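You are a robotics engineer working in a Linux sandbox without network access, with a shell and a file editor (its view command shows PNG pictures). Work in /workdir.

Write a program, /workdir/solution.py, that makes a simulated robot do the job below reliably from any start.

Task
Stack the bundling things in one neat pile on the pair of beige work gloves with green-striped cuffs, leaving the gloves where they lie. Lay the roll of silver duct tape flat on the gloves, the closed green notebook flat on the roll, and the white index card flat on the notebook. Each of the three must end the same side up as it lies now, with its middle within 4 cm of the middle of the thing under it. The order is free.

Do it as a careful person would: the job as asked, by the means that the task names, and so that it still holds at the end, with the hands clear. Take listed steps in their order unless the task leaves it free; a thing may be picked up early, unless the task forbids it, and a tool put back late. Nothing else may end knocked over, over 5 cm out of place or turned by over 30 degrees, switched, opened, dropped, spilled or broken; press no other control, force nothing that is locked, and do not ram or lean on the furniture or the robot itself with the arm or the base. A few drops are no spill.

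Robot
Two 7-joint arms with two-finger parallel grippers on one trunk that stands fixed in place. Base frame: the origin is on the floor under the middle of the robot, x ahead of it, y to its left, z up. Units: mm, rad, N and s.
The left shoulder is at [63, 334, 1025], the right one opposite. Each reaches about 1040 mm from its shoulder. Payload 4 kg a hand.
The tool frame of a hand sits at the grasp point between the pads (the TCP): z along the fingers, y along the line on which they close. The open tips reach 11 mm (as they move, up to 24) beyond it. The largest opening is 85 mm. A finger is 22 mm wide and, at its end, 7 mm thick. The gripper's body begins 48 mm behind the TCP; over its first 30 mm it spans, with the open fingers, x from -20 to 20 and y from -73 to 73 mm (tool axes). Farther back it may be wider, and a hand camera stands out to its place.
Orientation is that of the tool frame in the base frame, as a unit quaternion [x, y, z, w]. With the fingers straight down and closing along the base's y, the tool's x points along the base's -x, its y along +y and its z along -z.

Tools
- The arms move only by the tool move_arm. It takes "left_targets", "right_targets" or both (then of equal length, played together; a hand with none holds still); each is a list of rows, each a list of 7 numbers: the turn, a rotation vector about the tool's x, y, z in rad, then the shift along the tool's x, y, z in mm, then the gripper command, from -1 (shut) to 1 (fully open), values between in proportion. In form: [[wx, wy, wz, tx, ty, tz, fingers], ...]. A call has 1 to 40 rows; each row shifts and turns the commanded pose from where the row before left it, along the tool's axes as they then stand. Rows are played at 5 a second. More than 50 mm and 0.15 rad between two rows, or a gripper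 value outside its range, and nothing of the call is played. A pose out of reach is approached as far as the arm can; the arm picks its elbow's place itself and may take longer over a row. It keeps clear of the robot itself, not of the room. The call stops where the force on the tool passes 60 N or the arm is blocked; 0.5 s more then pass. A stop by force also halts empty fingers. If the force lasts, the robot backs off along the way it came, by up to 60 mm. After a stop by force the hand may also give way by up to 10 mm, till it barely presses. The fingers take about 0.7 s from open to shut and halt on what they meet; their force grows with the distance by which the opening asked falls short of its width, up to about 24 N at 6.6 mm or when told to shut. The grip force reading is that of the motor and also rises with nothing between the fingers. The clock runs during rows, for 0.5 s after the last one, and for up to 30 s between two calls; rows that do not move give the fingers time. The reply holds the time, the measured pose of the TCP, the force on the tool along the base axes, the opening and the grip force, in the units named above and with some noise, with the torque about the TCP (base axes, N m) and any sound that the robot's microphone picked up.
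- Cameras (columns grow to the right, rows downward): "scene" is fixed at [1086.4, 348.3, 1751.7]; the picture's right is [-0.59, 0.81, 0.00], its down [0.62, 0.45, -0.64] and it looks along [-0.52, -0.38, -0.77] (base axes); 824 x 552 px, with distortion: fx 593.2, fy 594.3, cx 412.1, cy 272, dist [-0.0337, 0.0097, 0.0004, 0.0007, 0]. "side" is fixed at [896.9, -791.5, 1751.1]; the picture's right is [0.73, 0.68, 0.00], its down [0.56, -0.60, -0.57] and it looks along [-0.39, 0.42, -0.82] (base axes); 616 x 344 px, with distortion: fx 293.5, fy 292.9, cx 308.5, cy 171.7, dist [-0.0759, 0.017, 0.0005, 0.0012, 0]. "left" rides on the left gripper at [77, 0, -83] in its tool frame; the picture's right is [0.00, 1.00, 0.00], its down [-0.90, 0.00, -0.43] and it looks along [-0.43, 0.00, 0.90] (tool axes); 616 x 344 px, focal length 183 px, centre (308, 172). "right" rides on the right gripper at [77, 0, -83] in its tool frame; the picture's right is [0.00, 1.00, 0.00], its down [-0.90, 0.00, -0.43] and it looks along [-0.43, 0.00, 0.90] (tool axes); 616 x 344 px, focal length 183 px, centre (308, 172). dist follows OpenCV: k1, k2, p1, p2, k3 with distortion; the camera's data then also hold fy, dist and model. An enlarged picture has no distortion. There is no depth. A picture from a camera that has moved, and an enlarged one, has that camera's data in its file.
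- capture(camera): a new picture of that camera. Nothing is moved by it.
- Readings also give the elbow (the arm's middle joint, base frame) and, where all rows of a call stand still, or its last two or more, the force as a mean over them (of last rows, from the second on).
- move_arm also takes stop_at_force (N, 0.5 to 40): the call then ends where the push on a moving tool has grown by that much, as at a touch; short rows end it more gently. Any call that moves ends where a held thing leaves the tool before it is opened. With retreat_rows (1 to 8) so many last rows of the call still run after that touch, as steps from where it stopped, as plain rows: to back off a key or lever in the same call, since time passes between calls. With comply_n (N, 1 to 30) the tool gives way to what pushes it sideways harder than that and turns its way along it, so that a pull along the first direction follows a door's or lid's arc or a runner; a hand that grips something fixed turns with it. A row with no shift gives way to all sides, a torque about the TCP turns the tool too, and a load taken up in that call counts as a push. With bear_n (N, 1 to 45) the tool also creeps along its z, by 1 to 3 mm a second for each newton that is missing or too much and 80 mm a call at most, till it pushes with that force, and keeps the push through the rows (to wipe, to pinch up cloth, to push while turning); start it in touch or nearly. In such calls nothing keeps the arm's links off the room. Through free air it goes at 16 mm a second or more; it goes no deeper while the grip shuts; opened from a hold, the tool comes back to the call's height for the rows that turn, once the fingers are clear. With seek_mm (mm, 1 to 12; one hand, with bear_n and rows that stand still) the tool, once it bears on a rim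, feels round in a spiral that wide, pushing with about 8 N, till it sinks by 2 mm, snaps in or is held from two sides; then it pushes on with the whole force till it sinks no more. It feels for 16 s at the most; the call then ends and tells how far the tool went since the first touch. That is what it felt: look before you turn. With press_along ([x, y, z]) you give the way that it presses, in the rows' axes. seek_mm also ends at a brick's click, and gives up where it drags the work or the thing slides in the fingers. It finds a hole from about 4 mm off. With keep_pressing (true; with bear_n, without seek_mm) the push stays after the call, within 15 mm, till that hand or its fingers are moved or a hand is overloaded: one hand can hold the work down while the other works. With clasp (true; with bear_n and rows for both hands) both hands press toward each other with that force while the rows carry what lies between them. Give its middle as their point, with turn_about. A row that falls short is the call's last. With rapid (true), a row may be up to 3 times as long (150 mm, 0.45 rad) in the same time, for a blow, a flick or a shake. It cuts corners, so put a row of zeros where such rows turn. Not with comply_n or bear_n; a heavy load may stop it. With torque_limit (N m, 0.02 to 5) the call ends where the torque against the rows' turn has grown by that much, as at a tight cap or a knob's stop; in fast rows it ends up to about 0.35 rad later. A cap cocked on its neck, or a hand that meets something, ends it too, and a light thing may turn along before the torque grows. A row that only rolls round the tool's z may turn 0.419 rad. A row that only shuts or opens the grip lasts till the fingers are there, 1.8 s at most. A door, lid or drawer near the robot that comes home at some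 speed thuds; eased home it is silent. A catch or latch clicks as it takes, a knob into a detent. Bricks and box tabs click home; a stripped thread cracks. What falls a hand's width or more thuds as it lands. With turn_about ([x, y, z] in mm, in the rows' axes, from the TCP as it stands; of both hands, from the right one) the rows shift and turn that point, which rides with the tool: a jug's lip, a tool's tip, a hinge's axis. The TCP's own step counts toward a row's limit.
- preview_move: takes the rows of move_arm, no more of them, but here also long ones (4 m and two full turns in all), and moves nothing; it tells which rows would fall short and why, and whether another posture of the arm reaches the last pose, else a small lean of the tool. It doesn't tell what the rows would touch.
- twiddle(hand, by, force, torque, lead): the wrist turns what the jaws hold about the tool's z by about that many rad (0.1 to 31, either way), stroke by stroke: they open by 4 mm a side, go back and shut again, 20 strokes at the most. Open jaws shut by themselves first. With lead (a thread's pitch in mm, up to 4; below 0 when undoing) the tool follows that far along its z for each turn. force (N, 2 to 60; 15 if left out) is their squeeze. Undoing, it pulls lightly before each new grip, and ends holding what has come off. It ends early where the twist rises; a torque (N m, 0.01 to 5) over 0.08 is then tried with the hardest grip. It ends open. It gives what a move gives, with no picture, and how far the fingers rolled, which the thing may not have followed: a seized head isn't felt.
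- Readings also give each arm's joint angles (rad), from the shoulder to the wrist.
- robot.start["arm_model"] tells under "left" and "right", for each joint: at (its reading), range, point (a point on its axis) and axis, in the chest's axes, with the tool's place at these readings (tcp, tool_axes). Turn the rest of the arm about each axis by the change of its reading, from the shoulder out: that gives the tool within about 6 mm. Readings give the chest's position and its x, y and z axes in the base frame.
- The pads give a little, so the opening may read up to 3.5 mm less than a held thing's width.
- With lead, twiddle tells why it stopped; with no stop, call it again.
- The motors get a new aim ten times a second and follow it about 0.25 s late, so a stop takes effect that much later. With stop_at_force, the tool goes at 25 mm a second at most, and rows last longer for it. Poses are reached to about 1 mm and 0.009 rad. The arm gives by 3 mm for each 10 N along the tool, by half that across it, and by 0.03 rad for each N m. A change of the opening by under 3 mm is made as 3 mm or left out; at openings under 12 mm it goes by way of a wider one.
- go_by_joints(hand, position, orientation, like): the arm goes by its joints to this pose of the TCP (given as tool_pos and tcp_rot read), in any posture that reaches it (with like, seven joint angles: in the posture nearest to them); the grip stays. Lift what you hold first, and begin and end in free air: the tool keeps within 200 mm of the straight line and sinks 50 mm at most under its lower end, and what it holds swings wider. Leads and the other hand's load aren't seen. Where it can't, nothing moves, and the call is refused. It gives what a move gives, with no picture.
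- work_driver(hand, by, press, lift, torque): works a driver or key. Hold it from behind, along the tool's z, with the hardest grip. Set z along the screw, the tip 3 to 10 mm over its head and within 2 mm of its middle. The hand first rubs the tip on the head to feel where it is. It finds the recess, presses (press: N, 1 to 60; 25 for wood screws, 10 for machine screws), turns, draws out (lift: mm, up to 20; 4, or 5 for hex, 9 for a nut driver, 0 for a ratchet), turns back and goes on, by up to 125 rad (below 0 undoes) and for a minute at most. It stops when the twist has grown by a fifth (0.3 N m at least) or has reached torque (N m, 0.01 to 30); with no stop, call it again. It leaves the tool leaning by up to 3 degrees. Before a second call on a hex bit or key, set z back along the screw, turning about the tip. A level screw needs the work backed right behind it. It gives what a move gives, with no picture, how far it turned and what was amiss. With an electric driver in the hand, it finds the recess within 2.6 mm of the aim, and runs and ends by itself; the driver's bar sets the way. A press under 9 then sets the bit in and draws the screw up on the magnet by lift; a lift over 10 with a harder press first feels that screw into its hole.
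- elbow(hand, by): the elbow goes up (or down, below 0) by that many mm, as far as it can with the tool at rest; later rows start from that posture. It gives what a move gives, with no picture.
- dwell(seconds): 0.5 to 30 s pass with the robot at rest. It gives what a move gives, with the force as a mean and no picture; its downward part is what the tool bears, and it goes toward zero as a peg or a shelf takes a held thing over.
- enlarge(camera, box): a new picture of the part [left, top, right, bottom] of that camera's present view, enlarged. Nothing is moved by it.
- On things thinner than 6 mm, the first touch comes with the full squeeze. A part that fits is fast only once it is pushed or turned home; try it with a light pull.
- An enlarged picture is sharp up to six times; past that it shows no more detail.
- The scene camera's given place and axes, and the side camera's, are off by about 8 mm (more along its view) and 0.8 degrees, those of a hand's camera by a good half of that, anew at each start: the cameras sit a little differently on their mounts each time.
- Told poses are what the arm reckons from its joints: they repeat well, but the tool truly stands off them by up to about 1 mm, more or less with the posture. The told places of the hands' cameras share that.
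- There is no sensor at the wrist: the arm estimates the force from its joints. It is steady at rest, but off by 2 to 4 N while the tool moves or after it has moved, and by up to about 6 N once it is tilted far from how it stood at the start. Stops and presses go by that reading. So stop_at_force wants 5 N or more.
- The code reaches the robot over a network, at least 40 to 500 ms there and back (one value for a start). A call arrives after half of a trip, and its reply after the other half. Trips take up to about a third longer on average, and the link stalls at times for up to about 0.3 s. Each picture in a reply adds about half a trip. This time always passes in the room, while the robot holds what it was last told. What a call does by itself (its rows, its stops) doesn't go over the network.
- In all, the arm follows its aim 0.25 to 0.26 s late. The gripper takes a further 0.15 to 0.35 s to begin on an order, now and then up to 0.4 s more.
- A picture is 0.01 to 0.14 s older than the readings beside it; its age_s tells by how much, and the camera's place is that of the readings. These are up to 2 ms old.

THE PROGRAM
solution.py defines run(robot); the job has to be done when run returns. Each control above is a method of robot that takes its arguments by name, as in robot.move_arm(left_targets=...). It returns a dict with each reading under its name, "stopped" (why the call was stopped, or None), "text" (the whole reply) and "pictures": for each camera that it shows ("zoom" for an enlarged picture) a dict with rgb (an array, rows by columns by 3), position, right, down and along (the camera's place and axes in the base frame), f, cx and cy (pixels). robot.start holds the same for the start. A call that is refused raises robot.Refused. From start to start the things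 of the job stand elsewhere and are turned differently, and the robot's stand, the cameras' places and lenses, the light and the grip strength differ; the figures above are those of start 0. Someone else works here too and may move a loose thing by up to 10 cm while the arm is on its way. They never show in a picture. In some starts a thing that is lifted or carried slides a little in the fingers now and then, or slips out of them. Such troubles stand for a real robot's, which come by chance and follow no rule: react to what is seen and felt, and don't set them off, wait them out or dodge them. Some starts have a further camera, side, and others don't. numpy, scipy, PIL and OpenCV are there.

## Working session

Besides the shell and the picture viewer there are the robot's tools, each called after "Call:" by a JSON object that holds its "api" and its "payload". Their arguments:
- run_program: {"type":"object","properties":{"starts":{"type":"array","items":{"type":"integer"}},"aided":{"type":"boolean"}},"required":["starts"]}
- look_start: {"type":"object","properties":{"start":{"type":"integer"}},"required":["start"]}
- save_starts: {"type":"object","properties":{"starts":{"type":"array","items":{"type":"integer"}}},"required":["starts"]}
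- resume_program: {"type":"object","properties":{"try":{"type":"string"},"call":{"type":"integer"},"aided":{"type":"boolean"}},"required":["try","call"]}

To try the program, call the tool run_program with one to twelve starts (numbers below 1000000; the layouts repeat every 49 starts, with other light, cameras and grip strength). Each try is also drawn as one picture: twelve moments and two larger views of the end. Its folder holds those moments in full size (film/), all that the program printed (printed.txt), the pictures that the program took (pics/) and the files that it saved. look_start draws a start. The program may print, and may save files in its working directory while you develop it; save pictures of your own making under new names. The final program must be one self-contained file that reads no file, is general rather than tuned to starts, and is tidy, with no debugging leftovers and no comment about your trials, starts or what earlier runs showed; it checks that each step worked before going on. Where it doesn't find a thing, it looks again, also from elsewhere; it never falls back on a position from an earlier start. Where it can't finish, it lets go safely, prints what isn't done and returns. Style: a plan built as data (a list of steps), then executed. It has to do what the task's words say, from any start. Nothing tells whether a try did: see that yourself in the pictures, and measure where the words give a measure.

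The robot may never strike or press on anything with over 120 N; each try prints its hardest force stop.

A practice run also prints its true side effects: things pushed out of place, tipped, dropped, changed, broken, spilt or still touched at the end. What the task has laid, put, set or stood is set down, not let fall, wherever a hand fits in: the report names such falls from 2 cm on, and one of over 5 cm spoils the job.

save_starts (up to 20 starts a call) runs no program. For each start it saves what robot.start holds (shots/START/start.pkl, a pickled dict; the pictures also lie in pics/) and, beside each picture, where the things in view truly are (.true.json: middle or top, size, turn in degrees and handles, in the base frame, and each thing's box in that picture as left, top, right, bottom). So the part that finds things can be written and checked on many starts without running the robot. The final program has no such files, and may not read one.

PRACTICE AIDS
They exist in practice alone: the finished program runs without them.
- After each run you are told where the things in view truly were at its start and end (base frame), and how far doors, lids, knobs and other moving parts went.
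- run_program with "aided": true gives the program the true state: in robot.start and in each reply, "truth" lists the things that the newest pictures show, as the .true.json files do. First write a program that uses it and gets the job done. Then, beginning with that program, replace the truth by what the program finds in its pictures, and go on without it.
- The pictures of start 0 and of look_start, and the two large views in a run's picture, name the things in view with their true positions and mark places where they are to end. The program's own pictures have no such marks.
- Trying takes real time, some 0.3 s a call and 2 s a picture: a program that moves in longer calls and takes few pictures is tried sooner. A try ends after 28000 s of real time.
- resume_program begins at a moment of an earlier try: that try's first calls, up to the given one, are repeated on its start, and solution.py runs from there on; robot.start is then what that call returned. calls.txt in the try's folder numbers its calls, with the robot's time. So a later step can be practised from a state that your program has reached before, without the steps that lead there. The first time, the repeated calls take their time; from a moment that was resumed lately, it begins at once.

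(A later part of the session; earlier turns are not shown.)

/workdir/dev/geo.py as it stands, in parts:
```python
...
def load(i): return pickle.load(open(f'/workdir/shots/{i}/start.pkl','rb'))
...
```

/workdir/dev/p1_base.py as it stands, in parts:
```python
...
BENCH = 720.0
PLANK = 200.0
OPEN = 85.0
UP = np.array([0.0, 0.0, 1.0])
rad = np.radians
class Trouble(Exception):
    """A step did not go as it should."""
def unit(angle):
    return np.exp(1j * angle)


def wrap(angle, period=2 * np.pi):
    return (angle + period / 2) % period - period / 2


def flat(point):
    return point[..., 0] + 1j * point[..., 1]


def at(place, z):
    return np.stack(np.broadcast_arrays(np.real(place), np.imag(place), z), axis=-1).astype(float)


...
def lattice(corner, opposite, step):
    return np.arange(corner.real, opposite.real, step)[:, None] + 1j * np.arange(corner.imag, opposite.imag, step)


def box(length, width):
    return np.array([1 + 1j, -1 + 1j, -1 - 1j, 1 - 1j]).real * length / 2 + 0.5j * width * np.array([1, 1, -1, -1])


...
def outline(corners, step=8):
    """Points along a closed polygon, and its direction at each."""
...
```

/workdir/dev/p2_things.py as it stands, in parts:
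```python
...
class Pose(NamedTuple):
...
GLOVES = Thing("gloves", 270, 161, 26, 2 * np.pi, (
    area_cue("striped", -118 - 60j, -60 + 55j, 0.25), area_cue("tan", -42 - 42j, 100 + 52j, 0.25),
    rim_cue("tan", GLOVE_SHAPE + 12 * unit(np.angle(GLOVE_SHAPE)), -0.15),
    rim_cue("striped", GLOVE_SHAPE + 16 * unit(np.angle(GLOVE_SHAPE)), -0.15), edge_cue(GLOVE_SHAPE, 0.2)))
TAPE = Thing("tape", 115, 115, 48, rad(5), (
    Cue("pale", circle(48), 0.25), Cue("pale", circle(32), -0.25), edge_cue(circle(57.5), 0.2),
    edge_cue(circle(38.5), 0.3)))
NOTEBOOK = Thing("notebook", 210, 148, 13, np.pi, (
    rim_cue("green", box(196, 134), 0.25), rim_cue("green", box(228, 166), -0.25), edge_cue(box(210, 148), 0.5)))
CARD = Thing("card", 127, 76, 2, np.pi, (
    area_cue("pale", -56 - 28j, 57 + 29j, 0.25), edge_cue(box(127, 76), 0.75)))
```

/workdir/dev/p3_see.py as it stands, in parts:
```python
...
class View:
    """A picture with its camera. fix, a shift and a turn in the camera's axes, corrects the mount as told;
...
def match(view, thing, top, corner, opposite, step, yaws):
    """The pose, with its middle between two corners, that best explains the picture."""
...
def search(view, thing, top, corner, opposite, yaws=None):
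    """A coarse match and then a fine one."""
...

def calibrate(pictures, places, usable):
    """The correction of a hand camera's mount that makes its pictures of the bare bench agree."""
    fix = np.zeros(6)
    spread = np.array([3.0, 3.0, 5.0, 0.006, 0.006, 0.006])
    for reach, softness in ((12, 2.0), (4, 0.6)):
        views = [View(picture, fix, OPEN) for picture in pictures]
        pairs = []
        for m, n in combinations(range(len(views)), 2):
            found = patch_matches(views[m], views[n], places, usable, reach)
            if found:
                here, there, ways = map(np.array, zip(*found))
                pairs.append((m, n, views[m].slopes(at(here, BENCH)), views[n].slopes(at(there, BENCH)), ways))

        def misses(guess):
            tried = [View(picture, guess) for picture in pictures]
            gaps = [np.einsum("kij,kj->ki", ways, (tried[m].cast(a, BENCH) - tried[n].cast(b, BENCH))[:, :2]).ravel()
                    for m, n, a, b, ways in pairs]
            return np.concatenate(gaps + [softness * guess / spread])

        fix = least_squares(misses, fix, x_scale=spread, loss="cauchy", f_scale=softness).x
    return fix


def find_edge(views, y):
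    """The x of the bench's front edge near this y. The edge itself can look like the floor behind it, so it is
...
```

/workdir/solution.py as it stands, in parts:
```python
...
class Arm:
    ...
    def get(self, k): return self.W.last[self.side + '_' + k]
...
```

```bash
cd /workdir/dev; sed -i 's/^PLANK = 200.0/PLANK = 198.5/' p1_base.py
cat > p4_move.py <<'EOF'

# ---------------------------------------------------------------- moving

DOWN_POSTURE = np.array([0.0, 0.5, 0.0, 1.4, 0.0, 1.2, 0.0])
LEVEL_POSTURE = np.array([-1.0, 1.4, 0.0, 1.7, 1.8, -1.5, 1.6])
CAMERA = np.array([77.0, 0.0, -83.0])
TIP = 24.0
HAND = 309.5
REACH = 712.0


def hand_axes(heading, tilt, roll=0.0):
    """Tool axes for fingers that lean by tilt from straight down toward heading; at roll 0 the camera is on top."""
    z = at(np.sin(tilt) * unit(heading), -np.cos(tilt))
    x = at(np.cos(tilt) * unit(heading), np.sin(tilt))
    return np.column_stack([x, np.cross(z, x), z]) @ Rot.from_rotvec([0, 0, roll]).as_matrix()


def camera_pose(place, z, heading, tilt):
    """The tool pose that brings the hand's camera to this point."""
    axes = hand_axes(heading, tilt)
    return at(place, z) - axes @ CAMERA, axes


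class Chain:
    """An arm's kinematics."""

    def __init__(self, model, chest):
        self.rest = np.array(model["at"])
        self.low, self.high = np.array(model["range"]).T
        self.pivots, self.hinges = np.array(model["point"]) + chest, np.array(model["axis"])
        self.tcp, self.tool = np.array(model["tcp"]) + chest, np.array(model["tool_axes"]).T

    def forward(self, joints):
        turn, shift, pivots, hinges = np.eye(3), np.zeros(3), [], []
        spins = Rot.from_rotvec(self.hinges * (joints - self.rest)[:, None]).as_matrix()
        for pivot, hinge, spin in zip(self.pivots, self.hinges, spins):
            pivots.append(turn @ pivot + shift)
            hinges.append(turn @ hinge)
            turn, shift = turn @ spin, shift + turn @ (pivot - spin @ pivot)
        return turn @ self.tcp + shift, turn @ self.tool, np.array(pivots), np.array(hinges)

    def solve(self, point, axes, joints):
        """Joint angles for a tool pose, found from the given ones; None if there are none."""
        for _ in range(80):
            tcp, tool, pivots, hinges = self.forward(joints)
            miss = np.r_[(point - tcp) / 300, Rot.from_matrix(axes @ tool.T).as_rotvec()]
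            jacobian = np.vstack([np.cross(hinges, tcp - pivots).T / 300, hinges.T])
            step = jacobian.T @ np.linalg.solve(jacobian @ jacobian.T + 1e-3 * np.eye(6), miss)
            step -= 0.5 * joints[2] * (np.eye(7) - np.linalg.pinv(jacobian) @ jacobian)[2]
            joints = np.clip(joints + step * 0.4 / max(np.abs(step).max(), 0.4), self.low + 0.08, self.high - 0.08)
            if np.abs(step).max() < 1e-3:
                break
        return joints if np.linalg.norm(miss) < 4e-3 else None


class Arm:
    """An arm with its hand and camera. The hand either points down or is level, each in a posture of its own."""

    def __init__(self, robot, readings, side):
        self.robot, self.readings, self.side = robot, readings, side
        self.sign = 1 if side == "left" else -1
        self.chain = Chain(readings["arm_model"][side], np.array(readings["chest position"]))
        self.shoulder = self.chain.pivots[1]
        self.home = camera_pose(430 + 500j * self.sign, 1150, 0, rad(20))
        self.level_home = at(400 + 560j * self.sign, 920), self.level_axes(-self.sign * rad(40))
        self.fix = np.zeros(6)
        self.asked = OPEN
        self.level = False

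    @property
    def point(self):
        return np.array(self.readings[f"{self.side}_tool_pos"], float)

    @property
    def axes(self):
        return Rot.from_quat(self.readings[f"{self.side}_tcp_rot"]).as_matrix()

    @property
    def opening(self):
        return self.readings[f"{self.side}_opening"]

    def level_axes(self, heading):
        return hand_axes(heading, np.pi / 2, self.sign * np.pi / 2)

    def bearing(self, place):
        return np.angle(place - flat(self.shoulder))

    def lean(self, place, z):
        """The least tilt at which the hand, pointing down and away from the shoulder, reaches a point."""
        tilts = rad(np.arange(0, 71))
        out = np.abs(place - flat(self.shoulder))[..., None] - HAND * np.sin(tilts)
        within = np.hypot(out, z + HAND * np.cos(tilts) - self.shoulder[2]) < REACH
        return np.where(within, tilts, np.pi / 2).min(axis=-1)

    def call(self, control, **arguments):
        try:
            reply = control(**arguments)
        except self.robot.Refused as refusal:
            raise Trouble(f"the {self.side} arm refused: {refusal}") from None
        self.readings.update(reply)
        return reply

    def play(self, rows, **options):
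        """Plays rows with the opening last asked for; returns why they were stopped, or None."""
        rows = [[float(value) for value in (*row, 2 * self.asked / OPEN - 1)] for row in rows]
        for first in range(0, len(rows), 40):
            targets = {f"{self.side}_targets": rows[first:first + 40]}
            stopped = self.call(self.robot.move_arm, **targets, **options)["stopped"]
            if stopped:
                return stopped
        return None

    def follow(self, poses, step, **options):
        """Goes in straight lines through tool poses; returns why it was stopped, or None."""
        rows, point, axes = [], self.point, self.axes
        for goal, goal_axes in poses:
            twist = Rot.from_matrix(axes.T @ goal_axes).as_rotvec()
            count = int(max(np.linalg.norm(goal - point) / step, np.linalg.norm(twist) * 300 / max(step, 20))) + 1
            for k in range(count):
                midway = axes @ Rot.from_rotvec(twist * k / count).as_matrix()
                rows.append(np.r_[twist, midway.T @ (goal - point)] / count)
            point, axes = goal, goal_axes
        return self.play(rows, **options)

    def move(self, point, axes=None, step=40.0, opening=None):
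        self.asked = self.asked if opening is None else opening
        stopped = self.follow([(point, self.axes if axes is None else axes)], step)
        if stopped or np.linalg.norm(self.point - point) > 10:
            raise Trouble(f"the {self.side} hand did not get there: {stopped or 'out of reach'}")

    def feel(self, point, step=5.0, force=6.0):
        """Moves gently toward a point; tells whether it met something on the way."""
        return bool(self.follow([(point, self.axes)], step, stop_at_force=force))

    def fingers(self, opening):
        self.asked = opening
        self.play(np.zeros((4, 6)))

    def swing(self, level):
        """Goes by its joints to the home of one of the two postures."""
        point, axes = self.level_home if level else self.home
        posture = LEVEL_POSTURE if level else DOWN_POSTURE
        joints = self.chain.solve(point, axes, posture)
        self.call(self.robot.go_by_joints, hand=self.side, position=point.tolist(),
                  orientation=Rot.from_matrix(axes).as_quat().tolist(),
                  like=(posture if joints is None else joints).tolist())
        if np.linalg.norm(self.point - point) > 10:
            raise Trouble(f"the {self.side} arm did not change its posture")
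        self.level = level

    def view(self):
        picture = self.call(self.robot.capture, camera=self.side)["pictures"][self.side]
        return View(picture, self.fix, self.opening)

EOF
cat > p5_job.py <<'EOF'

# ---------------------------------------------------------------- the job

SURVEY = ((520 + 350j, 1230, 0, 28), (660 + 260j, 1100, -70, 8), (700 + 440j, 1050, 0, 8), (660 + 380j, 1100, 70, 8))
BELOW = {TAPE: GLOVES, NOTEBOOK: TAPE, CARD: NOTEBOOK}
PILE_TOP = {GLOVES: BENCH + 26, TAPE: BENCH + 74, NOTEBOOK: BENCH + 87, CARD: BENCH + 89}
SURE_FIT = {GLOVES: 0.42, TAPE: 0.6, NOTEBOOK: 0.55, CARD: 0.62}
CLEAR = BENCH + 160
FREE_DEPTH = 445.0
WALL = 48.0
SAFE_TILT = rad(32)


@dataclass(frozen=True)
class Handling:
    """How a flat thing is slid to the edge and pinched there."""
    side: str
    spread: float
    berths: tuple
    lane: float
    inset: float
    bite: float
    jaw: float
    held: float


HANDLING = {
    NOTEBOOK: Handling("right", spread=OPEN, berths=(-660, -370), lane=75, inset=41, bite=32, jaw=45, held=7.0),
    CARD: Handling("left", spread=36, berths=(320, 510), lane=55, inset=23, bite=17, jaw=35, held=0.8),
}


def gap(points, thing, pose):
    """How far points lie outside a thing's outline."""
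    local = (points - pose.place) * unit(-pose.yaw)
    dx, dy = np.abs(local.real) - thing.length / 2, np.abs(local.imag) - thing.width / 2
    return np.hypot(np.maximum(dx, 0), np.maximum(dy, 0)) + np.minimum(np.maximum(dx, dy), 0)


class Job:
    """What is known of the bench, and the actions of the plan."""

    def __init__(self, robot):
        self.robot = robot
        readings = dict(robot.start)
        self.arms = {side: Arm(robot, readings, side) for side in ("left", "right")}
        self.edges = {}
        self.poses = {}
        self.load = None
        self.way_back = []

    # Getting about

    @property
    def edge(self):
        return float(np.mean(list(self.edges.values())))

    def other(self, arm):
        return next(each for each in self.arms.values() if each is not arm)

    def nearest(self, place):
        return min(self.arms.values(), key=lambda arm: abs(place - flat(arm.shoulder)))

    def rise(self, arm):
        """Up to a height that clears the pile, and out from under the flaps of the cartons at the back."""
        x, y, z = arm.point
        if z < CLEAR - 5:
            arm.move(np.array([min(x, self.edge + 270), y, CLEAR]), step=25)

    def descend(self, arm, point, axes, opening):
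        """Down to a point over a thing, coming from the front where the cartons are near."""
        if point[0] > self.edge + 280 and arm.point[2] > CLEAR:
            arm.move(np.array([self.edge + 250, point[1], point[2] + 50]), axes, opening=opening)
        arm.move(point, axes, step=30, opening=opening)

    def park(self, arm):
        if np.linalg.norm(arm.point - arm.home[0]) < 10:
            return
        if arm.level:
            arm.move(at(flat(arm.point), max(arm.point[2], arm.level_home[0][2])), step=30)
            arm.move(*arm.level_home)
            arm.swing(level=False)
        else:
            self.rise(arm)
            arm.move(*arm.home, opening=OPEN)

    def look_at(self, arm, place, top):
        """Brings a hand's camera over a place and takes a picture."""
        if not self.other(arm).level:
            self.park(self.other(arm))
        if arm.level:
            self.park(arm)
        self.rise(arm)
        heading = np.clip(arm.bearing(place), -0.6, 0.6)
        back = max(10, abs(place - flat(arm.shoulder)) - 700, place.real - self.edge - 260)
        pose = camera_pose(place - back * unit(heading), top + 320, heading, np.arctan2(back, 320) + rad(6))
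        arm.move(*pose, opening=OPEN)
        return arm.view()

    # Finding

    def survey_pose(self, arm, place, z, heading, tilt):
        return camera_pose(complex(place.real, arm.sign * place.imag), z, arm.sign * rad(heading), rad(tilt))

    def anywhere(self, view, thing):
        """The best match on the whole bench."""
        top = BENCH + thing.height
        yaws = np.arange(0, thing.period, rad(10 if thing is GLOVES else 6))
        return match(view, thing, top, complex(self.edge, -830), complex(self.edge + 480, 680), 4.0, yaws)

    def near(self, view, thing, place, radius, tops, yaws=None):
        """The thing's pose near a place, at the likeliest of some heights; None unless the match is sure."""
        span = radius * (1 + 1j)
        found = [search(view, thing, top, place - span, place + span, yaws) for top in tops]
        best = max(filter(None, found), key=lambda pose: pose.fit, default=None)
        return best if best and best.fit > SURE_FIT[thing] else None

    def survey(self):
        """Finds the bench's edge and the things, and corrects each hand camera by its pictures of the bench."""
        views = {}
        for arm in self.arms.values():
            arm.swing(level=False)
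        for arm in self.arms.values():
            arm.fingers(OPEN)
            views[arm] = [arm.view()]
            for lookout in SURVEY:
                arm.move(*self.survey_pose(arm, *lookout))
                views[arm].append(arm.view())
            arm.move(*arm.home)
            self.edges[arm] = find_edge(views[arm], 400 * arm.sign)
        for thing in (GLOVES, TAPE, NOTEBOOK, CARD):
            found = [self.anywhere(view, thing) for arm in views for view in views[arm][:2]]
            best = max(filter(None, found), key=lambda pose: pose.fit, default=None)
            if best:
                self.poses[thing] = best
        for arm in views:
            middle = 300 * arm.sign
            places = lattice(complex(self.edge - 20, middle - 450), complex(self.edge + 420, middle + 450), 2.0)
            bare = np.ones(places.shape, bool)
            for thing in set(self.poses) - {CARD}:
                bare &= gap(places, thing, self.poses[thing]) > 20 + thing.height
            pictures = [view.picture for view in views[arm]]
            arm.fix = calibrate(pictures, places, bare)
            self.edges[arm] = find_edge([View(picture, arm.fix, OPEN) for picture in pictures], 400 * arm.sign)

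    def guesses(self, thing):
        """Where a thing may be: where it was last, then wherever the fixed cameras and the lookouts suggest."""
        yield self.poses.get(thing)
        for camera in ("scene", "side"):
            if camera in self.robot.start["pictures"]:
                yield self.anywhere(View(self.robot.capture(camera=camera)["pictures"][camera]), thing)
        for arm in self.arms.values():
            for each in self.arms.values():
                self.park(each)
            yield self.anywhere(arm.view(), thing)
            arm.move(*self.survey_pose(arm, *SURVEY[0]))
            yield self.anywhere(arm.view(), thing)

    def find(self, thing, arm=None):
        """Looks at a thing from close by, seeking it if need be, and notes its pose."""
        for guess in filter(None, self.guesses(thing)):
            view = self.look_at(arm or self.nearest(guess.place), guess.place, guess.top)
            pose = self.near(view, thing, guess.place, 170, self.heights(thing))
            if pose:
                self.poses[thing] = pose
                return pose
        raise Trouble(f"the {thing.name} cannot be found")

    def heights(self, thing):
        """Where a thing's top may be: on the bench, on the gloves or in its place in the pile."""
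        if thing is GLOVES:
            return [BENCH + 18]
        return sorted({BENCH + thing.height, PILE_TOP[GLOVES] + thing.height, PILE_TOP[thing]})

    def still_there(self, arm, thing, radius=12):
        """Checks from where the hand is that a thing lies as noted, and notes it more closely."""
        noted = self.poses[thing]
        yaws = None if thing is TAPE else noted.yaw + rad(np.arange(-30, 31, 5))
        pose = self.near(arm.view(), thing, noted.place, radius, [noted.top], yaws)
        self.poses[thing] = pose or noted
        return pose is not None

    def offset(self, thing):
        return abs(self.poses[thing].place - self.poses[BELOW[thing]].place)

    def on_pile(self, thing):
        return thing in self.poses and self.poses[thing].top > PILE_TOP[thing] - 10 and self.offset(thing) < 70

    def spot_for(self, thing, room):
        """Where a thing's middle is to go: over the one under it, a little nearer if the cartons are close."""
        place = self.poses[BELOW[thing]].place
        return place - np.clip(place.real + room - self.edge - FREE_DEPTH, 0, 10)

    # Holding

    def take_hold(self, arm, thing, least):
        arm.fingers(0)
        if arm.opening < least:
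            raise Trouble(f"the fingers missed the {thing.name}")
        self.load, self.way_back = (arm, thing, least), [(arm.point, arm.axes)]

    def carry(self, point, axes=None, step=15.0):
        arm, thing, least = self.load
        before = flat(arm.point)
        try:
            arm.move(point, axes, step)
        finally:
            self.poses[thing] = self.poses[thing]._replace(place=self.poses[thing].place + flat(arm.point) - before)
        if arm.opening < least:
            raise Trouble(f"the {thing.name} slipped out of the fingers")
        self.way_back.append((arm.point, arm.axes))

    def release(self, opening):
        arm, self.load = self.load[0], None
        arm.fingers(opening)
        arm.move(arm.point - 60 * arm.axes[:, 2], step=12)

    def recover(self):
        """Sets what is still held back where it was taken from, lets go and parks both arms."""
        if self.load:
            arm, thing, least = self.load
            if arm.opening >= least:
                arm.follow(self.way_back[:0:-1], 15)
                arm.feel(self.way_back[0][0])
            self.release(48)
        for arm in self.arms.values():
            if arm.level and arm.point[2] < PILE_TOP[CARD] + 15:
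                arm.fingers(40)
                arm.move(arm.point - 50 * arm.axes[:, 2], step=12)
            self.park(arm)

    # The tape

    def tape_tilt(self, arm, place, goal):
        return np.maximum(arm.lean(place, BENCH + 35), arm.lean(goal, PILE_TOP[TAPE]))

    def relay(self, arm, goal):
        """A free place to slide the tape to, from which one hand can take it to the goal with little tilt."""
        start = self.poses[TAPE].place
        places = lattice(complex(self.edge + 90, start.imag - 200), complex(start.real + 1, start.imag + 400), 20)
        places = places.ravel()
        paths = start + np.linspace(0.2, 1, 15) * (places[:, None] - start)
        room = np.min([gap(paths, thing, self.poses[thing]) for thing in self.poses if thing is not TAPE], axis=(0, 2))
        onward = np.min([self.tape_tilt(each, places, goal) for each in self.arms.values()], axis=0)
        cost = (np.abs(places - start) + 20 * np.maximum(TAPE.width / 2 + 15 - room, 0)
                + 2000 * np.maximum(np.maximum(onward, arm.lean(places, BENCH + 35)) - SAFE_TILT + rad(5), 0))
        return places[np.argmin(cost)]

    def grip_tape(self, arm, tilt):
        """Takes the tape by the side of its wall that has more room; returns that side, or None if it has moved."""
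        tape = self.poses[TAPE]
        heading = arm.bearing(tape.place)

        def room(side):
            finger = tape.place + 80j * side * unit(heading)
            gaps = [gap(finger, thing, self.poses[thing]) for thing in (GLOVES, NOTEBOOK) if thing in self.poses]
            return min(gaps + [25]) - 0.01 * abs(finger.imag)

        side = max((1, -1), key=room)
        axes = hand_axes(heading, tilt)
        wall = WALL * 1j * side * unit(heading)
        self.descend(arm, at(tape.place + wall, tape.top - 13) - 65 * axes[:, 2], axes, 48)
        if not self.still_there(arm, TAPE):
            return None
        grip = at(self.poses[TAPE].place + wall, tape.top - 13)
        arm.move(grip - 55 * axes[:, 2], axes)
        if arm.feel(grip, force=9) and arm.point[2] > tape.top - 5:
            arm.move(arm.point - 40 * axes[:, 2])
            return None
        self.take_hold(arm, TAPE, 12)
        return side

    def lay_tape(self):
        for _ in range(6):
            self.find(GLOVES)
            tape = self.find(TAPE)
            if self.on_pile(TAPE) and self.offset(TAPE) < 24:
                return
            goal = self.spot_for(TAPE, 130)
            arm = min(self.arms.values(), key=lambda each: self.tape_tilt(each, tape.place, goal))
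            direct = self.tape_tilt(arm, tape.place, goal) <= SAFE_TILT or tape.top > BENCH + TAPE.height
            if not direct:
                arm = self.nearest(tape.place)
                goal = self.relay(arm, goal)
            tilt = float(self.tape_tilt(arm, tape.place, goal))
            if arm is not self.nearest(tape.place):
                tape = self.find(TAPE, arm)
            side = self.grip_tape(arm, tilt)
            if side is None:
                continue
            grip = arm.point
            heading = arm.bearing(goal)
            over = goal + WALL * 1j * side * unit(heading)
            landing = grip[2] - tape.top + (PILE_TOP[TAPE] if direct else BENCH + TAPE.height)
            height = landing + (14 if direct else 3)
            self.carry(at(flat(grip), height), step=10)
            self.carry(at(over, height), hand_axes(heading, tilt))
            arm.feel(at(over, landing - 12), step=2)
            self.poses[TAPE] = Pose(goal, 0.0, tape.top + landing - grip[2])
            self.release(45)
        raise Trouble("the tape does not come to lie on the middle of the gloves")

    # The notebook and the card

    def stroke(self, arm, thing, path, turn=0.0):
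        """Presses on a thing's middle and slides it along a path, turning it on the way."""
        pose = self.poses[thing]
        tilt = float(arm.lean(np.r_[pose.place, path], pose.top + 25).max())
        if pose.place.real > self.edge + 280:
            tilt = max(tilt, rad(24))
        heading = arm.bearing(pose.place) if tilt else -turn / 2
        self.descend(arm, at(pose.place, pose.top + 48), hand_axes(heading, tilt), HANDLING[thing].spread)
        touched = arm.feel(at(pose.place, pose.top - 5))
        if touched and self.still_there(arm, thing):
            shares = np.arange(1, len(path) + 1) / len(path)
            slip = pose.place - self.poses[thing].place
            poses = [(at(place + slip, arm.point[2]), hand_axes(heading + share * turn, tilt))
                     for place, share in zip(path, shares)]
            arm.follow(poses, 12, bear_n=11, press_along=(-UP @ arm.axes).tolist())
            self.poses[thing] = Pose(flat(arm.point) - slip, pose.yaw + 0.8 * turn, pose.top)
        arm.move(at(flat(arm.point), pose.top + 60), step=20)
        if not self.still_there(arm, thing, 35):
            self.find(thing, arm)

    def turning_spot(self, thing):
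        """A place near the edge where a thing can be turned without meeting the gloves."""
        handling = HANDLING[thing]
        spots = self.edge + handling.lane + 1j * np.arange(*handling.berths, 10)
        room = gap(spots + 18, GLOVES, self.poses[GLOVES]) - np.hypot(thing.length, thing.width) / 2 - 18
        return spots[np.argmin(np.abs(spots - self.poses[thing].place) + 30 * np.maximum(25 - room, 0))]

    def toward(self, thing, spot):
        """The end of the next straight stroke on a way to a spot that keeps clear of the gloves."""
        pose = self.poses[thing]
        low, high = sorted((pose.place.imag, spot.imag))
        depth = max(pose.place.real, self.edge + 300)
        vias = np.r_[spot, lattice(complex(spot.real, low - 60), complex(depth, high + 60), 30).ravel()][:, None]
        shares = np.linspace(0.1, 1, 10)
        paths = np.hstack([pose.place + shares * (vias - pose.place), vias + shares * (spot - vias)])
        body = outline(box(thing.length, thing.width), 25)[0] * unit(pose.yaw)
        room = gap(paths[..., None] + body, GLOVES, self.poses[GLOVES]).min(axis=2)
        legs = np.abs(vias - pose.place)[:, 0], np.abs(spot - vias)[:, 0]
        cost = legs[0] + 1.05 * legs[1] + 5 * np.maximum(15 - room, 0).sum(axis=1) + 1000 * (legs[0] < 30)
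        step = vias[np.argmin(cost), 0] - pose.place
        return pose.place + step * min(1, 140 / abs(step))

    def slide_to_edge(self, thing):
        """Brings a thing to overhang the edge, with its length along the way that the level hand comes."""
        handling = HANDLING[thing]
        arm = self.arms[handling.side]
        self.find(thing, arm)
        for _ in range(16):
            pose, spot = self.poses[thing], self.turning_spot(thing)
            turn = wrap(-arm.sign * rad(40) - pose.yaw, np.pi)
            short = pose.place.real - self.edges[arm] - handling.inset
            if abs(pose.place.imag - spot.imag) > 35 or pose.place.real > spot.real + 45:
                self.stroke(arm, thing, [self.toward(thing, spot)])
            elif abs(turn) < rad(8) and abs(short) < 3.5:
                return
            elif abs(turn) < rad(8):
                self.stroke(arm, thing, [pose.place - short])
            elif pose.place.real < spot.real - 12:
                self.stroke(arm, thing, [spot])
            else:
                # A pressed thing turns with the fingers only while it slides, so it is led round in small circles.
                loops = int(np.ceil(abs(turn) / rad(32)))
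                shares = np.arange(1, 12 * loops + 1) / (12 * loops)
                path = pose.place + shares * (spot - pose.place) + 18 * (1 - unit(2 * np.pi * loops * shares))
                self.stroke(arm, thing, path, 1.1 * turn)
        raise Trouble(f"the {thing.name} does not come to the edge")

    def pick_up(self, thing):
        """Pinches the overhanging end by its faces and lifts the thing in over the bench."""
        handling = HANDLING[thing]
        arm = self.arms[handling.side]
        pose = self.poses[thing]
        heading = wrap(pose.yaw, np.pi)
        ahead, z = unit(heading), BENCH + thing.height / 2
        clearance = 4 + 11 * abs(ahead.imag)
        behind = max(thing.length / 2 - handling.bite, (pose.place.real - self.edges[arm] + clearance) / ahead.real)
        grip = pose.place - (behind + TIP) * ahead
        self.park(arm)
        arm.swing(level=True)
        arm.move(at(grip - 60 * ahead, BENCH + 130), arm.level_axes(heading), opening=handling.jaw)
        arm.move(at(grip - 60 * ahead, z), arm.level_axes(heading), step=25)
        arm.move(at(grip - 50 * ahead, z), arm.level_axes(heading))
        if arm.feel(at(grip, z)):
            arm.move(arm.point - 4 * arm.axes[:, 2])
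        self.take_hold(arm, thing, handling.held)
        self.carry(at(grip, z + 16), step=6)
        self.carry(at(grip + 60 * ahead, BENCH + 96), step=10)

    def hover(self, thing, middle, heading, z):
        """Carries the held thing's middle over a place, as the other hand's camera sees it; returns its picture."""
        arm = self.load[0]
        reach = abs(self.poses[thing].place - flat(arm.point))
        self.carry(at(flat(arm.point), z), step=10)
        self.carry(at(middle - reach * unit(heading), z), arm.level_axes(heading))
        self.poses[thing] = Pose(middle, heading, z + thing.height / 2)
        view = self.other(arm).view()
        self.poses[thing] = self.near(view, thing, middle, 45, [z + thing.height / 2]) or self.poses[thing]
        return view

    def lay_notebook(self):
        arm = self.load[0]
        tape = self.poses[TAPE]
        goal = self.spot_for(NOTEBOOK, 130)
        z = tape.top + 25
        self.hover(NOTEBOOK, goal, rad(40), z)
        over = flat(arm.point) + goal - self.poses[NOTEBOOK].place
        ahead = flat(arm.axes[:, 2])
        over -= ahead * max(0, TAPE.width / 2 + 6 - abs(over + TIP * ahead - tape.place))
        self.carry(at(over, tape.top + 17), step=5)
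        arm.feel(at(over, tape.top - 4), step=1.5, force=5)
        self.release(40)

    def lay_card(self):
        """The lower finger has to pass beside the notebook, so the card first lands toward its long side."""
        arm = self.load[0]
        notebook = self.poses[NOTEBOOK]
        heading = wrap(notebook.yaw + np.pi / 2 + rad(45), np.pi) - rad(45)
        ahead = unit(heading)
        over = notebook.place - (NOTEBOOK.width / 2 + 10 + TIP) * ahead
        reach = abs(self.poses[CARD].place - flat(arm.point))
        self.hover(CARD, over + reach * ahead, heading, notebook.top + 20)
        over += 1j * ahead * ((notebook.place - self.poses[CARD].place) / ahead).imag
        self.carry(at(over, notebook.top + 14), step=5)
        arm.feel(at(over, notebook.top + 4), step=2)
        self.release(26)

    def watch_pile(self, thing):
        """Looks again at what a thing is to lie on, with the camera that will watch it being laid."""
        self.find(BELOW[thing], self.other(self.arms[HANDLING[thing].side]))

    def centre(self, thing):
        """Checks that a thing lies on the pile, and slides it to the middle."""
        self.park(self.arms[HANDLING[thing].side])
        for _ in range(4):
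            arm = self.nearest(self.poses[BELOW[thing]].place)
            if thing is CARD:
                self.find(NOTEBOOK, arm)
            self.find(thing, arm)
            if not self.on_pile(thing):
                raise Trouble(f"the {thing.name} does not lie on the {BELOW[thing].name}")
            if self.offset(thing) < 22:
                return
            self.stroke(arm, thing, [self.poses[BELOW[thing]].place])
        raise Trouble(f"the {thing.name} does not come to the middle")

EOF
cat > p6_plan.py <<'EOF'

# ---------------------------------------------------------------- the plan

class Step(NamedTuple):
    """An action that raises Trouble unless it worked, when it can be left out, and where to go on after trouble."""
    name: str
    action: Callable
    unless: Callable = bool
    again_from: str = None


def build_plan(job):
    plan = [
        Step("look over the bench", job.survey),
        Step("find the gloves", partial(job.find, GLOVES)),
        Step("get the card ready at the edge", partial(job.slide_to_edge, CARD)),
        Step("lay the tape on the gloves", job.lay_tape),
    ]
    for thing, lay in ((NOTEBOOK, job.lay_notebook), (CARD, job.lay_card)):
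        first, lying = f"find the {thing.name}", partial(job.on_pile, thing)
        plan += [
            Step(first, partial(job.find, thing)),
            Step(f"slide the {thing.name} over the edge", partial(job.slide_to_edge, thing), lying, first),
            Step(f"look at the {BELOW[thing].name}", partial(job.watch_pile, thing), lying, first),
            Step(f"pick up the {thing.name}", partial(job.pick_up, thing), lying, first),
            Step(f"lay the {thing.name} on the {BELOW[thing].name}", lay, lying, first),
            Step(f"centre the {thing.name}", partial(job.centre, thing), again_from=first),
        ]
    return plan + [Step("bring the hands clear", job.recover)]


def execute(plan, job, spare_tries=8):
    names = [step.name for step in plan]
    index = 0
    while index < len(plan):
        step = plan[index]
        try:
            if not step.unless():
                step.action()
            index += 1
        except Trouble as trouble:
            print(f"Trouble in '{step.name}': {trouble}")
            try:
                job.recover()
            except Trouble as further:
                print(f"Trouble in letting go: {further}")
            if spare_tries == 0:
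                print("Not done: " + "; ".join(names[index:]))
                return
            spare_tries -= 1
            index = names.index(step.again_from or step.name)
    print("Done: the tape, the notebook and the card lie on the gloves.")


def run(robot):
    job = Job(robot)
    execute(build_plan(job), job)
EOF
cat > p9_dev.py <<'EOF'


# ---- development logging
import sys, traceback
np.set_printoptions(precision=1, suppress=True, linewidth=200)
_log = open("log.txt", "w")
_T = {}
def _say(*a):
    print(*a, file=_log, flush=True)
def _who():
    return "<".join(f.name for f in traceback.extract_stack()[::-1] if f.name not in ("_who", "_call", "play", "follow", "execute", "run", "<module>", "_near", "<listcomp>", "<lambda>"))[:48]
_NAMES = {"gloves": "work gloves", "tape": "duct tape", "notebook": "notebook", "card": "bundle card"}
_old_call = Arm.call
_n = [0]
def _call(self, control, **a):
    r = _old_call(self, control, **a)
    _n[0] += 1
    for t in r.get("truth") or []:
        _T[t["name"]] = t
    if "camera" not in a:
        g = lambda k: np.array(r[f"{self.side}_{k}"])
        _say(f"#{_n[0]} {r['clock']:.0f}s {self.side[0]} {_who()} p={self.point} z={100*self.axes[:,2]} F={g('ft_force')} o={self.opening} elb={g('elbow')[2]:.0f} q={g('joint angles')} {r['stopped'] or ''}")
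    return r
Arm.call = _call
_old_near = Job.near
def _near(self, view, thing, place, radius, tops, yaws=None):
    keep = SURE_FIT[thing]; SURE_FIT[thing] = -1
    p = _old_near(self, view, thing, place, radius, tops, yaws)
    SURE_FIT[thing] = keep
    t = _T.get(_NAMES[thing.name]); s = ""
    if t and p:
        c = complex(*t["centre"][:2]); y = rad(t["yaw"])
        if thing is NOTEBOOK: c += 3.5 * unit(y); y += np.pi / 2
        s = f"err=({(p.place-c).real:.1f},{(p.place-c).imag:.1f},{np.degrees(wrap(p.yaw-y, thing.period)):.0f}) true z={t['foot_top_z']} tilt={t['tilt']}"
    _say(f"   SEE#{_n[0]} {thing.name} {_who()}", p and f"({p.place.real:.1f},{p.place.imag:.1f}) yaw={np.degrees(wrap(p.yaw, thing.period)):.0f} top={p.top:.0f} fit={p.fit:.2f}", s, "" if p and p.fit > keep else "REJECT")
    return p if p and p.fit > keep else None
Job.near = _near
_old_survey = Job.survey
def _survey(self):
    _old_survey(self)
    _say("EDGES", list(self.edges.values()), [a.fix * [1, 1, 1, 57, 57, 57] for a in self.arms.values()], {t.name: (np.round(p.place), round(float(p.fit), 2)) for t, p in self.poses.items()})
Job.survey = _survey
_old_recover = Job.recover
def _recover(self):
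    _say("RECOVER", sys.exc_info()[1])
    _old_recover(self)
Job.recover = _recover
EOF
cat > build.sh <<'EOF'
cd /workdir/dev
cat p1_base.py p2_things.py p3_see.py p4_move.py p5_job.py p6_plan.py > final.py
if [ "$1" = final ]; then cp final.py ../solution.py; else cat final.py p9_dev.py $1 > ../solution.py; fi
python -m py_compile ../solution.py; wc -l final.py
EOF
sh build.sh
cat > k2.py <<'EOF'
exec(open('final.py').read())
import pickle,geo
np.set_printoptions(precision=2,suppress=True,linewidth=170)
class Rb: start=geo.load(0)
J=Job(Rb); L=pickle.load(open('layouts.pkl','rb'))
l,r=J.arms['left'],J.arms['right']
for a in (l,r): print(a.home[0],a.chain.solve(*a.home,DOWN_POSTURE),a.chain.solve(*a.level_home,LEVEL_POSTURE))
for E in (440,540):
  for a,ys,d in ((r,(-370,-660),157),(l,(320,510),131)):
    for y in ys:
      for h in (32,48):
        h=-a.sign*rad(h); print(E,y,round(np.degrees(h)),a.chain.solve(at(complex(E+30,y)-d*unit(h),725),a.level_axes(h),LEVEL_POSTURE))
mx=[]
for i,(E,T) in L.items():
    g=complex(*T['work gloves']['centre'][:2])
    for a,h,d in ((r,40,97),(r,40,157),(l,-50,108),(l,-50,168)):
        q=a.chain.solve(at(g-d*unit(rad(h)),810),a.level_axes(rad(h)),LEVEL_POSTURE)
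        if q is None: print('no',i,g,a.side,d)
        else: mx.append(q)
print(np.min(mx,0),np.max(mx,0))
EOF
python k2.py
```

```text
965 final.py
[ 386.03  500.   1045.67] [-0.66 -0.04  0.    1.96 -0.26  0.95  0.79] [-1.33  1.07  0.    1.84  2.02 -1.68  1.36]
[ 386.03 -500.   1045.67] [-0.66 -0.04  0.    1.96 -0.26  0.95  0.78] [-1.33  1.07  0.    1.84  2.02 -1.68  1.36]
440 -370 32 [-1.52  1.61  0.01  1.97  2.04 -1.37  1.96]
440 -370 48 [-1.32  1.54  0.    1.67  2.16 -1.54  1.63]
440 -660 32 [-1.55  1.64  0.    0.98  2.04 -1.83  1.11]
440 -660 48 None
440 320 -32 [-1.41  1.69  0.01  2.1   1.89 -1.34  2.19]
440 320 -48 [-1.22  1.56  0.01  1.85  2.04 -1.45  1.81]
440 510 -32 [-1.48  1.54  0.    1.62  2.04 -1.57  1.59]
440 510 -48 [-1.35  1.57  0.    1.24  2.16 -1.76  1.31]
540 -370 32 [-1.19  1.58  0.    1.92  1.74 -1.51  1.93]
540 -370 48 [-1.1   1.54  0.    1.56  1.93 -1.59  1.53]
540 -660 32 [-1.38  1.65  0.    0.92  1.88 -1.77  1.03]
540 -660 48 None
540 320 -32 [-1.03  1.64 -0.01  2.03  1.59 -1.56  2.1 ]
540 320 -48 [-0.98  1.54 -0.    1.72  1.82 -1.54  1.68]
540 510 -32 [-1.25  1.54  0.    1.56  1.81 -1.59  1.52]
540 510 -48 [-1.17  1.6   0.    1.11  1.97 -1.75  1.18]
no 3 (571-53j) right 97
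no 3 (571-53j) right 157
no 3 (571-53j) left 108
no 3 (571-53j) left 168
no 4 (624+4j) right 97
no 4 (624+4j) right 157
no 5 (612+140j) right 157
no 7 (588-70j) right 97
no 7 (588-70j) right 157
no 7 (588-70j) left 168
no 10 (545-183j) left 108
no 10 (545-183j) left 168
no 17 (603-59j) right 97
no 17 (603-59j) right 157
no 17 (603-59j) left 168
no 20 (611-118j) left 168
no 21 (570+17j) right 97
no 21 (570+17j) right 157
no 31 (610-122j) left 168
no 32 (659-17j) right 157
no 33 (595-85j) right 97
no 33 (595-85j) right 157
no 33 (595-85j) left 168
no 35 (570-210j) left 168
no 36 (593+43j) right 97
no 36 (593+43j) right 157
no 39 (625+19j) right 97
no 39 (625+19j) right 157
[-0.88  1.33 -0.01  1.33 -0.11 -1.96  1.22] [ 0.8   1.55 -0.    2.37  1.6  -1.22  2.35]
```

```bash
cd /workdir/dev; cat > k3.py <<'EOF'
exec(open('final.py').read())
import pickle,geo
np.set_printoptions(precision=0,suppress=True,linewidth=170)
class Rb: start=geo.load(0)
J=Job(Rb); L=pickle.load(open('layouts.pkl','rb'))
l,r=J.arms['left'],J.arms['right']
P=r.chain.pivots; U=np.linalg.norm(P[3]-P[1]); F=np.linalg.norm(P[5]-P[3]); print(U,F)
def swivel(a,p,h,lim=112):
    z=at(unit(h),0); w=p-HAND*z; d=w-a.shoulder; D=np.linalg.norm(d); d/=D
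    if D>728 or D<255: return 999
    x=(U*U-F*F+D*D)/2/D; rr=np.sqrt(U*U-x*x); up=UP-d*d[2]; up/=np.linalg.norm(up); s=np.cross(d,up)
    for k in range(0,120,2):
        for sg in (1,-1):
            e=a.shoulder+x*d+rr*(np.cos(rad(k))*up+sg*np.sin(rad(k))*s)
            if np.degrees(np.arccos((w-e)@z/F))<=lim: return sg*k
    return 888
for i,(E,T) in sorted(L.items(),key=lambda k:k[1][1]['work gloves']['centre'][0]):
    g=complex(*T['work gloves']['centre'][:2])
    if 680<g.real<790: continue
    print(f'{i:2d} {g.real:4.0f} {g.imag:5.0f} R',[max((swivel(r,at(g-d*unit(rad(h)),810),rad(h)) for d in (97,145)),key=abs) for h in (30,40,50,60,70)],'L',[max((swivel(l,at(g-d*unit(rad(h)),810),rad(h)) for d in (108,140)),key=abs) for h in (-30,-40,-50,-60,-70,-80)])
EOF
python k3.py
```

```text
420.79964353597063 314.45015503255837
10  545  -183 R [999, 0, 0, 0, 0] L [0, 12, -26, 0, 0, 0]
21  570    17 R [-44, 38, 4, 0, 0] L [56, -30, 0, 0, 0, 0]
35  570  -210 R [4, 0, 0, 0, 0] L [0, 0, 0, 0, 0, 0]
 3  571   -53 R [999, 18, 0, 0, 0] L [28, -48, -10, 0, 0, 0]
 7  588   -70 R [50, 10, 0, 0, 0] L [24, -44, -8, 0, 0, 0]
36  593    43 R [-36, 36, 2, 0, 0] L [-60, -18, 0, 0, 0, 0]
33  595   -85 R [42, 6, 0, 0, 0] L [18, -42, -8, 0, 0, 0]
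17  603   -59 R [50, 10, 0, 0, 0] L [28, -36, -4, 0, 0, 0]
31  610  -122 R [26, 0, 0, 0, 0] L [2, -36, -2, 0, 0, 0]
20  611  -118 R [26, 0, 0, 0, 0] L [4, -36, -2, 0, 0, 0]
38  611  -209 R [4, 0, 0, 0, 0] L [0, 0, 0, 0, 0, 0]
 5  612   140 R [0, -26, 0, 0, 0] L [-22, 0, 0, 0, 0, 0]
34  616  -267 R [0, 0, 0, 0, 0] L [0, 0, 0, 0, 0, 0]
 4  624     4 R [-52, 18, 0, 0, 0] L [56, -18, 0, 0, 0, 0]
39  625    19 R [-46, 20, 0, 0, 0] L [-56, -16, 0, 0, 0, 0]
 2  643   206 R [0, 0, 0, 0, 0] L [-2, 0, 0, 0, 0, 0]
32  659   -17 R [40, 6, 0, 0, 0] L [42, -10, 0, 0, 0, 0]
18  800   108 R [0, 0, 0, 0, 0] L [0, 0, 0, 0, 0, 0]
27  801    98 R [0, 0, 0, 0, 0] L [0, 0, 0, 0, 0, 0]
16  817    56 R [0, 0, 0, 0, 0] L [0, 0, 0, 0, 0, 0]
37  825   191 R [0, 0, 0, 0, 0] L [0, 0, 0, 0, 0, 999]
22  834    20 R [0, 0, 0, 0, 0] L [0, 0, 0, 0, 0, 999]
26  864   -67 R [0, 0, 0, 0, 0] L [0, 0, 0, 0, 0, 999]
28  866    20 R [0, 0, 0, 0, 0] L [0, 0, 0, 0, 0, 999]
```

```bash
cd /workdir/dev; python - <<'EOF'
s=open('p5_job.py').read()
def rep(a,b,c=1):
    global s
    assert s.count(a)>=1,a
    s=s.replace(a,b)
def between(a,b,new):
    global s
    i=s.index(a); j=s.index(b,i); s=s[:i]+new+s[j:]
between('@dataclass(frozen=True)\nclass Handling','class Job','''@dataclass(frozen=True)
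class Handling:
    """How a flat thing is slid to the edge, pinched there and laid."""
    side: str  # the hand that does it
    spread: float  # the opening of the fingers that press on it
    berths: tuple  # the stretch of the edge where the level hand has room
    lane: float  # how far behind the edge it is turned
    inset: float  # how far behind the edge its middle ends
    yaw: float  # the way its length points there
    skew: float  # the angle from the level hand's heading to its length
    bite: float  # how far the fingers reach over it
    held: float  # the least opening that shows it in the fingers
    margin: float  # the room between the lower finger and what it is laid on
    sink: float  # how far the hand may go on below the height at which it should touch


HANDLING = {
    NOTEBOOK: Handling("right", OPEN, (-640, -370), lane=75, inset=41, yaw=rad(38), skew=0.0, bite=32, held=7.0,
                       margin=6, sink=10),
    CARD: Handling("left", 36, (320, 510), lane=55, inset=23, yaw=rad(-23), skew=rad(20), bite=17, held=0.8,
                   margin=12, sink=-3),
}


def gap(points, thing, pose):
    """How far points lie outside a thing's outline."""
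    if thing is TAPE:
        return np.abs(points - pose.place) - thing.width / 2
    local = (points - pose.place) * unit(-pose.yaw)
    dx, dy = np.abs(local.real) - thing.length / 2, np.abs(local.imag) - thing.width / 2
    return np.hypot(np.maximum(dx, 0), np.maximum(dy, 0)) + np.minimum(np.maximum(dx, dy), 0)


''')
between('    def carry(','    def release','''    def carry(self, point, axes=None, step=15.0):
        """Moves with the held thing, keeping track of its pose."""
        arm, thing, least = self.load
        pose, before, axes_before = self.poses[thing], arm.point, arm.axes
        try:
            arm.move(point, axes, step)
        finally:
            turn = np.angle(flat((arm.axes @ axes_before.T)[:, 0]))
            place = flat(arm.point) + (pose.place - flat(before)) * unit(turn)
            self.poses[thing] = Pose(place, pose.yaw + turn, pose.top + arm.point[2] - before[2])
        if arm.opening < least:
            raise Trouble(f"the {thing.name} slipped out of the fingers")
        self.way_back.append((arm.point, arm.axes))

''')
rep("turn = wrap(-arm.sign * rad(40) - pose.yaw, np.pi)","turn = wrap(handling.yaw - pose.yaw, np.pi)")
rep("rad(8) and abs(short)","rad(7) and abs(short)"); rep("elif abs(turn) < rad(8)","elif abs(turn) < rad(7)")
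between('    def pick_up(','    def watch_pile','''    def pick_up(self, thing):
        """Pinches the overhanging end by its faces and lifts the thing in over the bench."""
        handling = HANDLING[thing]
        arm, pose = self.arms[handling.side], self.poses[thing]
        heading = wrap(pose.yaw, np.pi) - handling.skew
        ahead, axes, z = unit(heading), arm.level_axes(heading), BENCH + thing.height / 2
        to_end = thing.length / 2 / np.cos(handling.skew)
        to_edge = (pose.place.real - self.edges[arm] + 4 + FINGER / 2 * abs(ahead.imag)) / ahead.real
        grip = pose.place - (max(to_end - handling.bite, to_edge) + TIP) * ahead
        ready = pose.place - (to_end + 18 + TIP) * ahead
        self.park(arm)
        arm.swing(level=True)
        arm.move(at(ready, BENCH + 130), axes, opening=thing.height + 32)
        arm.move(at(ready, z), axes, step=25)
        arm.move(at(ready + 6 * ahead, z), axes)
        if arm.feel(at(grip, z)):
            arm.move(arm.point - 4 * axes[:, 2])
        self.take_hold(arm, thing, handling.held)
        self.carry(at(grip, z + 16), step=6)
        self.carry(at(grip + 60 * ahead, BENCH + 96), step=10)

    def bring_over(self, thing, yaw, height, step):
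        """Carries the held thing to a height over its place in the pile, or as near to that place as leaves
        the lower finger beside what it is to lie on."""
        arm, pose, below = self.load[0], self.poses[thing], BELOW[thing]
        turn = wrap(yaw - pose.yaw, np.pi)
        heading = np.angle(flat(arm.axes[:, 2])) + turn
        places = self.spot_for(thing) - (pose.place - flat(arm.point)) * unit(turn) - np.arange(120) * unit(yaw)
        corners = places[:, None] + (TIP + np.array([0.5j, -0.5j]) * FINGER) * unit(heading)
        clear = gap(corners, below, self.poses[below]).min(axis=1) > HANDLING[thing].margin
        z = self.poses[below].top + height + thing.height / 2
        if z > arm.point[2] + 2:
            self.carry(at(flat(arm.point), z), step=10)
        self.carry(at(places[np.argmax(clear)], z), arm.level_axes(heading), step)

    def lay(self, thing):
        """Lays the held thing on the pile; the other hand's camera shows how it sits in the fingers."""
        arm = self.load[0]
        yaw = rad(50)
        if thing is CARD:
            yaw = np.clip(wrap(self.poses[NOTEBOOK].yaw - rad(50), np.pi) - rad(40), rad(-55), rad(-25))
        self.bring_over(thing, yaw, 20, step=15)
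        self.still_there(self.other(arm), thing, 45)
        self.bring_over(thing, yaw, 10, step=5)
        arm.feel(arm.point - (10 + HANDLING[thing].sink) * UP, step=1.5, force=5)
        self.release(thing.height + 26)

''')
between('    def spot_for(','    # Holding','''    def spot_for(self, thing):
        """Where a thing's middle is to go: over the one under it, a little nearer if the cartons are close."""
        place = self.poses[BELOW[thing]].place
        return place if thing is CARD else place - np.clip(place.real - self.edge - PILE_DEPTH, 0, 10)

''')
rep("FREE_DEPTH = 445.0","PILE_DEPTH = 315.0")
rep("self.spot_for(TAPE, 130)","self.spot_for(TAPE)")
rep("            self.poses[TAPE] = Pose(goal, 0.0, tape.top + landing - grip[2])\n","")
open('p5_job.py','w').write(s)
s=open('p6_plan.py').read()
rep("for thing, lay in ((NOTEBOOK, job.lay_notebook), (CARD, job.lay_card)):","for thing in (NOTEBOOK, CARD):")
rep(", lay, lying, first)",", partial(job.lay, thing), lying, first)")
open('p6_plan.py','w').write(s)
s=open('p4_move.py').read()
rep("TIP = 24.0\n","TIP = 24.0\nFINGER = 22.0\n")
open('p4_move.py','w').write(s)
EOF
sh build.sh
```

```text
963 final.py
```

Call:
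{"api": "run_program", "payload": {"starts": [0], "aided": true}}

```text
start 0: the program ran to its end; ended at 635 s after 422 calls; force stops 0; side effects: tape roll on the floor; tape roll doesn't lie flat; picture: runs/009_start0/film.png
truly, at the start (base frame, mm): duct tape middle [861.0, -438.0, 744.0], turned -102.0 degrees; work gloves middle [734.0, -116.0, 733.0], turned 3.0 degrees; notebook middle [606.0, -400.0, 726.0], turned 54.0 degrees; bundle card middle [539.0, 359.0, 721.0], turned 169.0 degrees
truly, at the end (base frame, mm): duct tape middle [-1420.0, -35.0, 56.0], turned -39.0 degrees; work gloves middle [734.0, -116.0, 733.0], turned 3.0 degrees; notebook middle [606.0, -399.0, 726.0], turned 54.0 degrees; bundle card middle [515.0, 361.0, 721.0], turned 159.0 degrees
truly, parts that move: red carton top front flap turns from 90 (shut) to 0 (open) degrees: -52.1 at the start, -52.1 to -52.1 on the way, -52.1 at the end; green-marked carton top front flap turns from 90 (shut) to 0 (open) degrees: -1 at the start, -1 to -1 on the way, -1 at the end; red carton top right flap turns from 90 (shut) to 0 (open) degrees: 50.2 at the start, 50.2 to 50.2 on the way, 50.2 at the end; red carton tape length turns from 0 (shut) to 165 (open) degrees: -0.1 at the start, -0.1 to -0.1 on the way, -0.1 at the end; red carton top left flap turns from 90 (shut) to 0 (open) degrees: 27 at the start, 27 to 27 on the way, 27 at the end; small carton top front flap turns from 90 (shut) to 0 (open) degrees: 48 at the start, 48 to 48 on the way, 48 at the end; plain carton top front flap turns from 90 (shut) to 0 (open) degrees: 2 at the start, 2 to 2 on the way, 2 at the end; small carton top left flap turns from 90 (shut) to 0 (open) degrees: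 -12 at the start, -12 to -12 on the way, -12 at the end
Trouble in 'lay the tape on the gloves': the tape does not come to lie on the middle of the gloves
Trouble in 'lay the tape on the gloves': the gloves cannot be found
Trouble in 'lay the tape on the gloves': the tape cannot be found
Trouble in 'lay the tape on the gloves': the tape cannot be found
Trouble in 'lay the tape on the gloves': the tape cannot be found
Trouble in 'lay the tape on the gloves': the tape cannot be found
Trouble in 'lay the tape on the gloves': the tape cannot be found
Trouble in 'lay the tape on the gloves': the tape cannot be found
Trouble in 'lay the tape on the gloves': the tape cannot be found
Not done: lay the tape on the gloves; find the notebook; slide the notebook over the edge; look at the tape; pick up the notebook; lay the notebook on the tape; centre the notebook; find the card; slide the card over the edge; look at the notebook; pick up the card; lay the card on the notebook; centre the card; bring the hands clear
```

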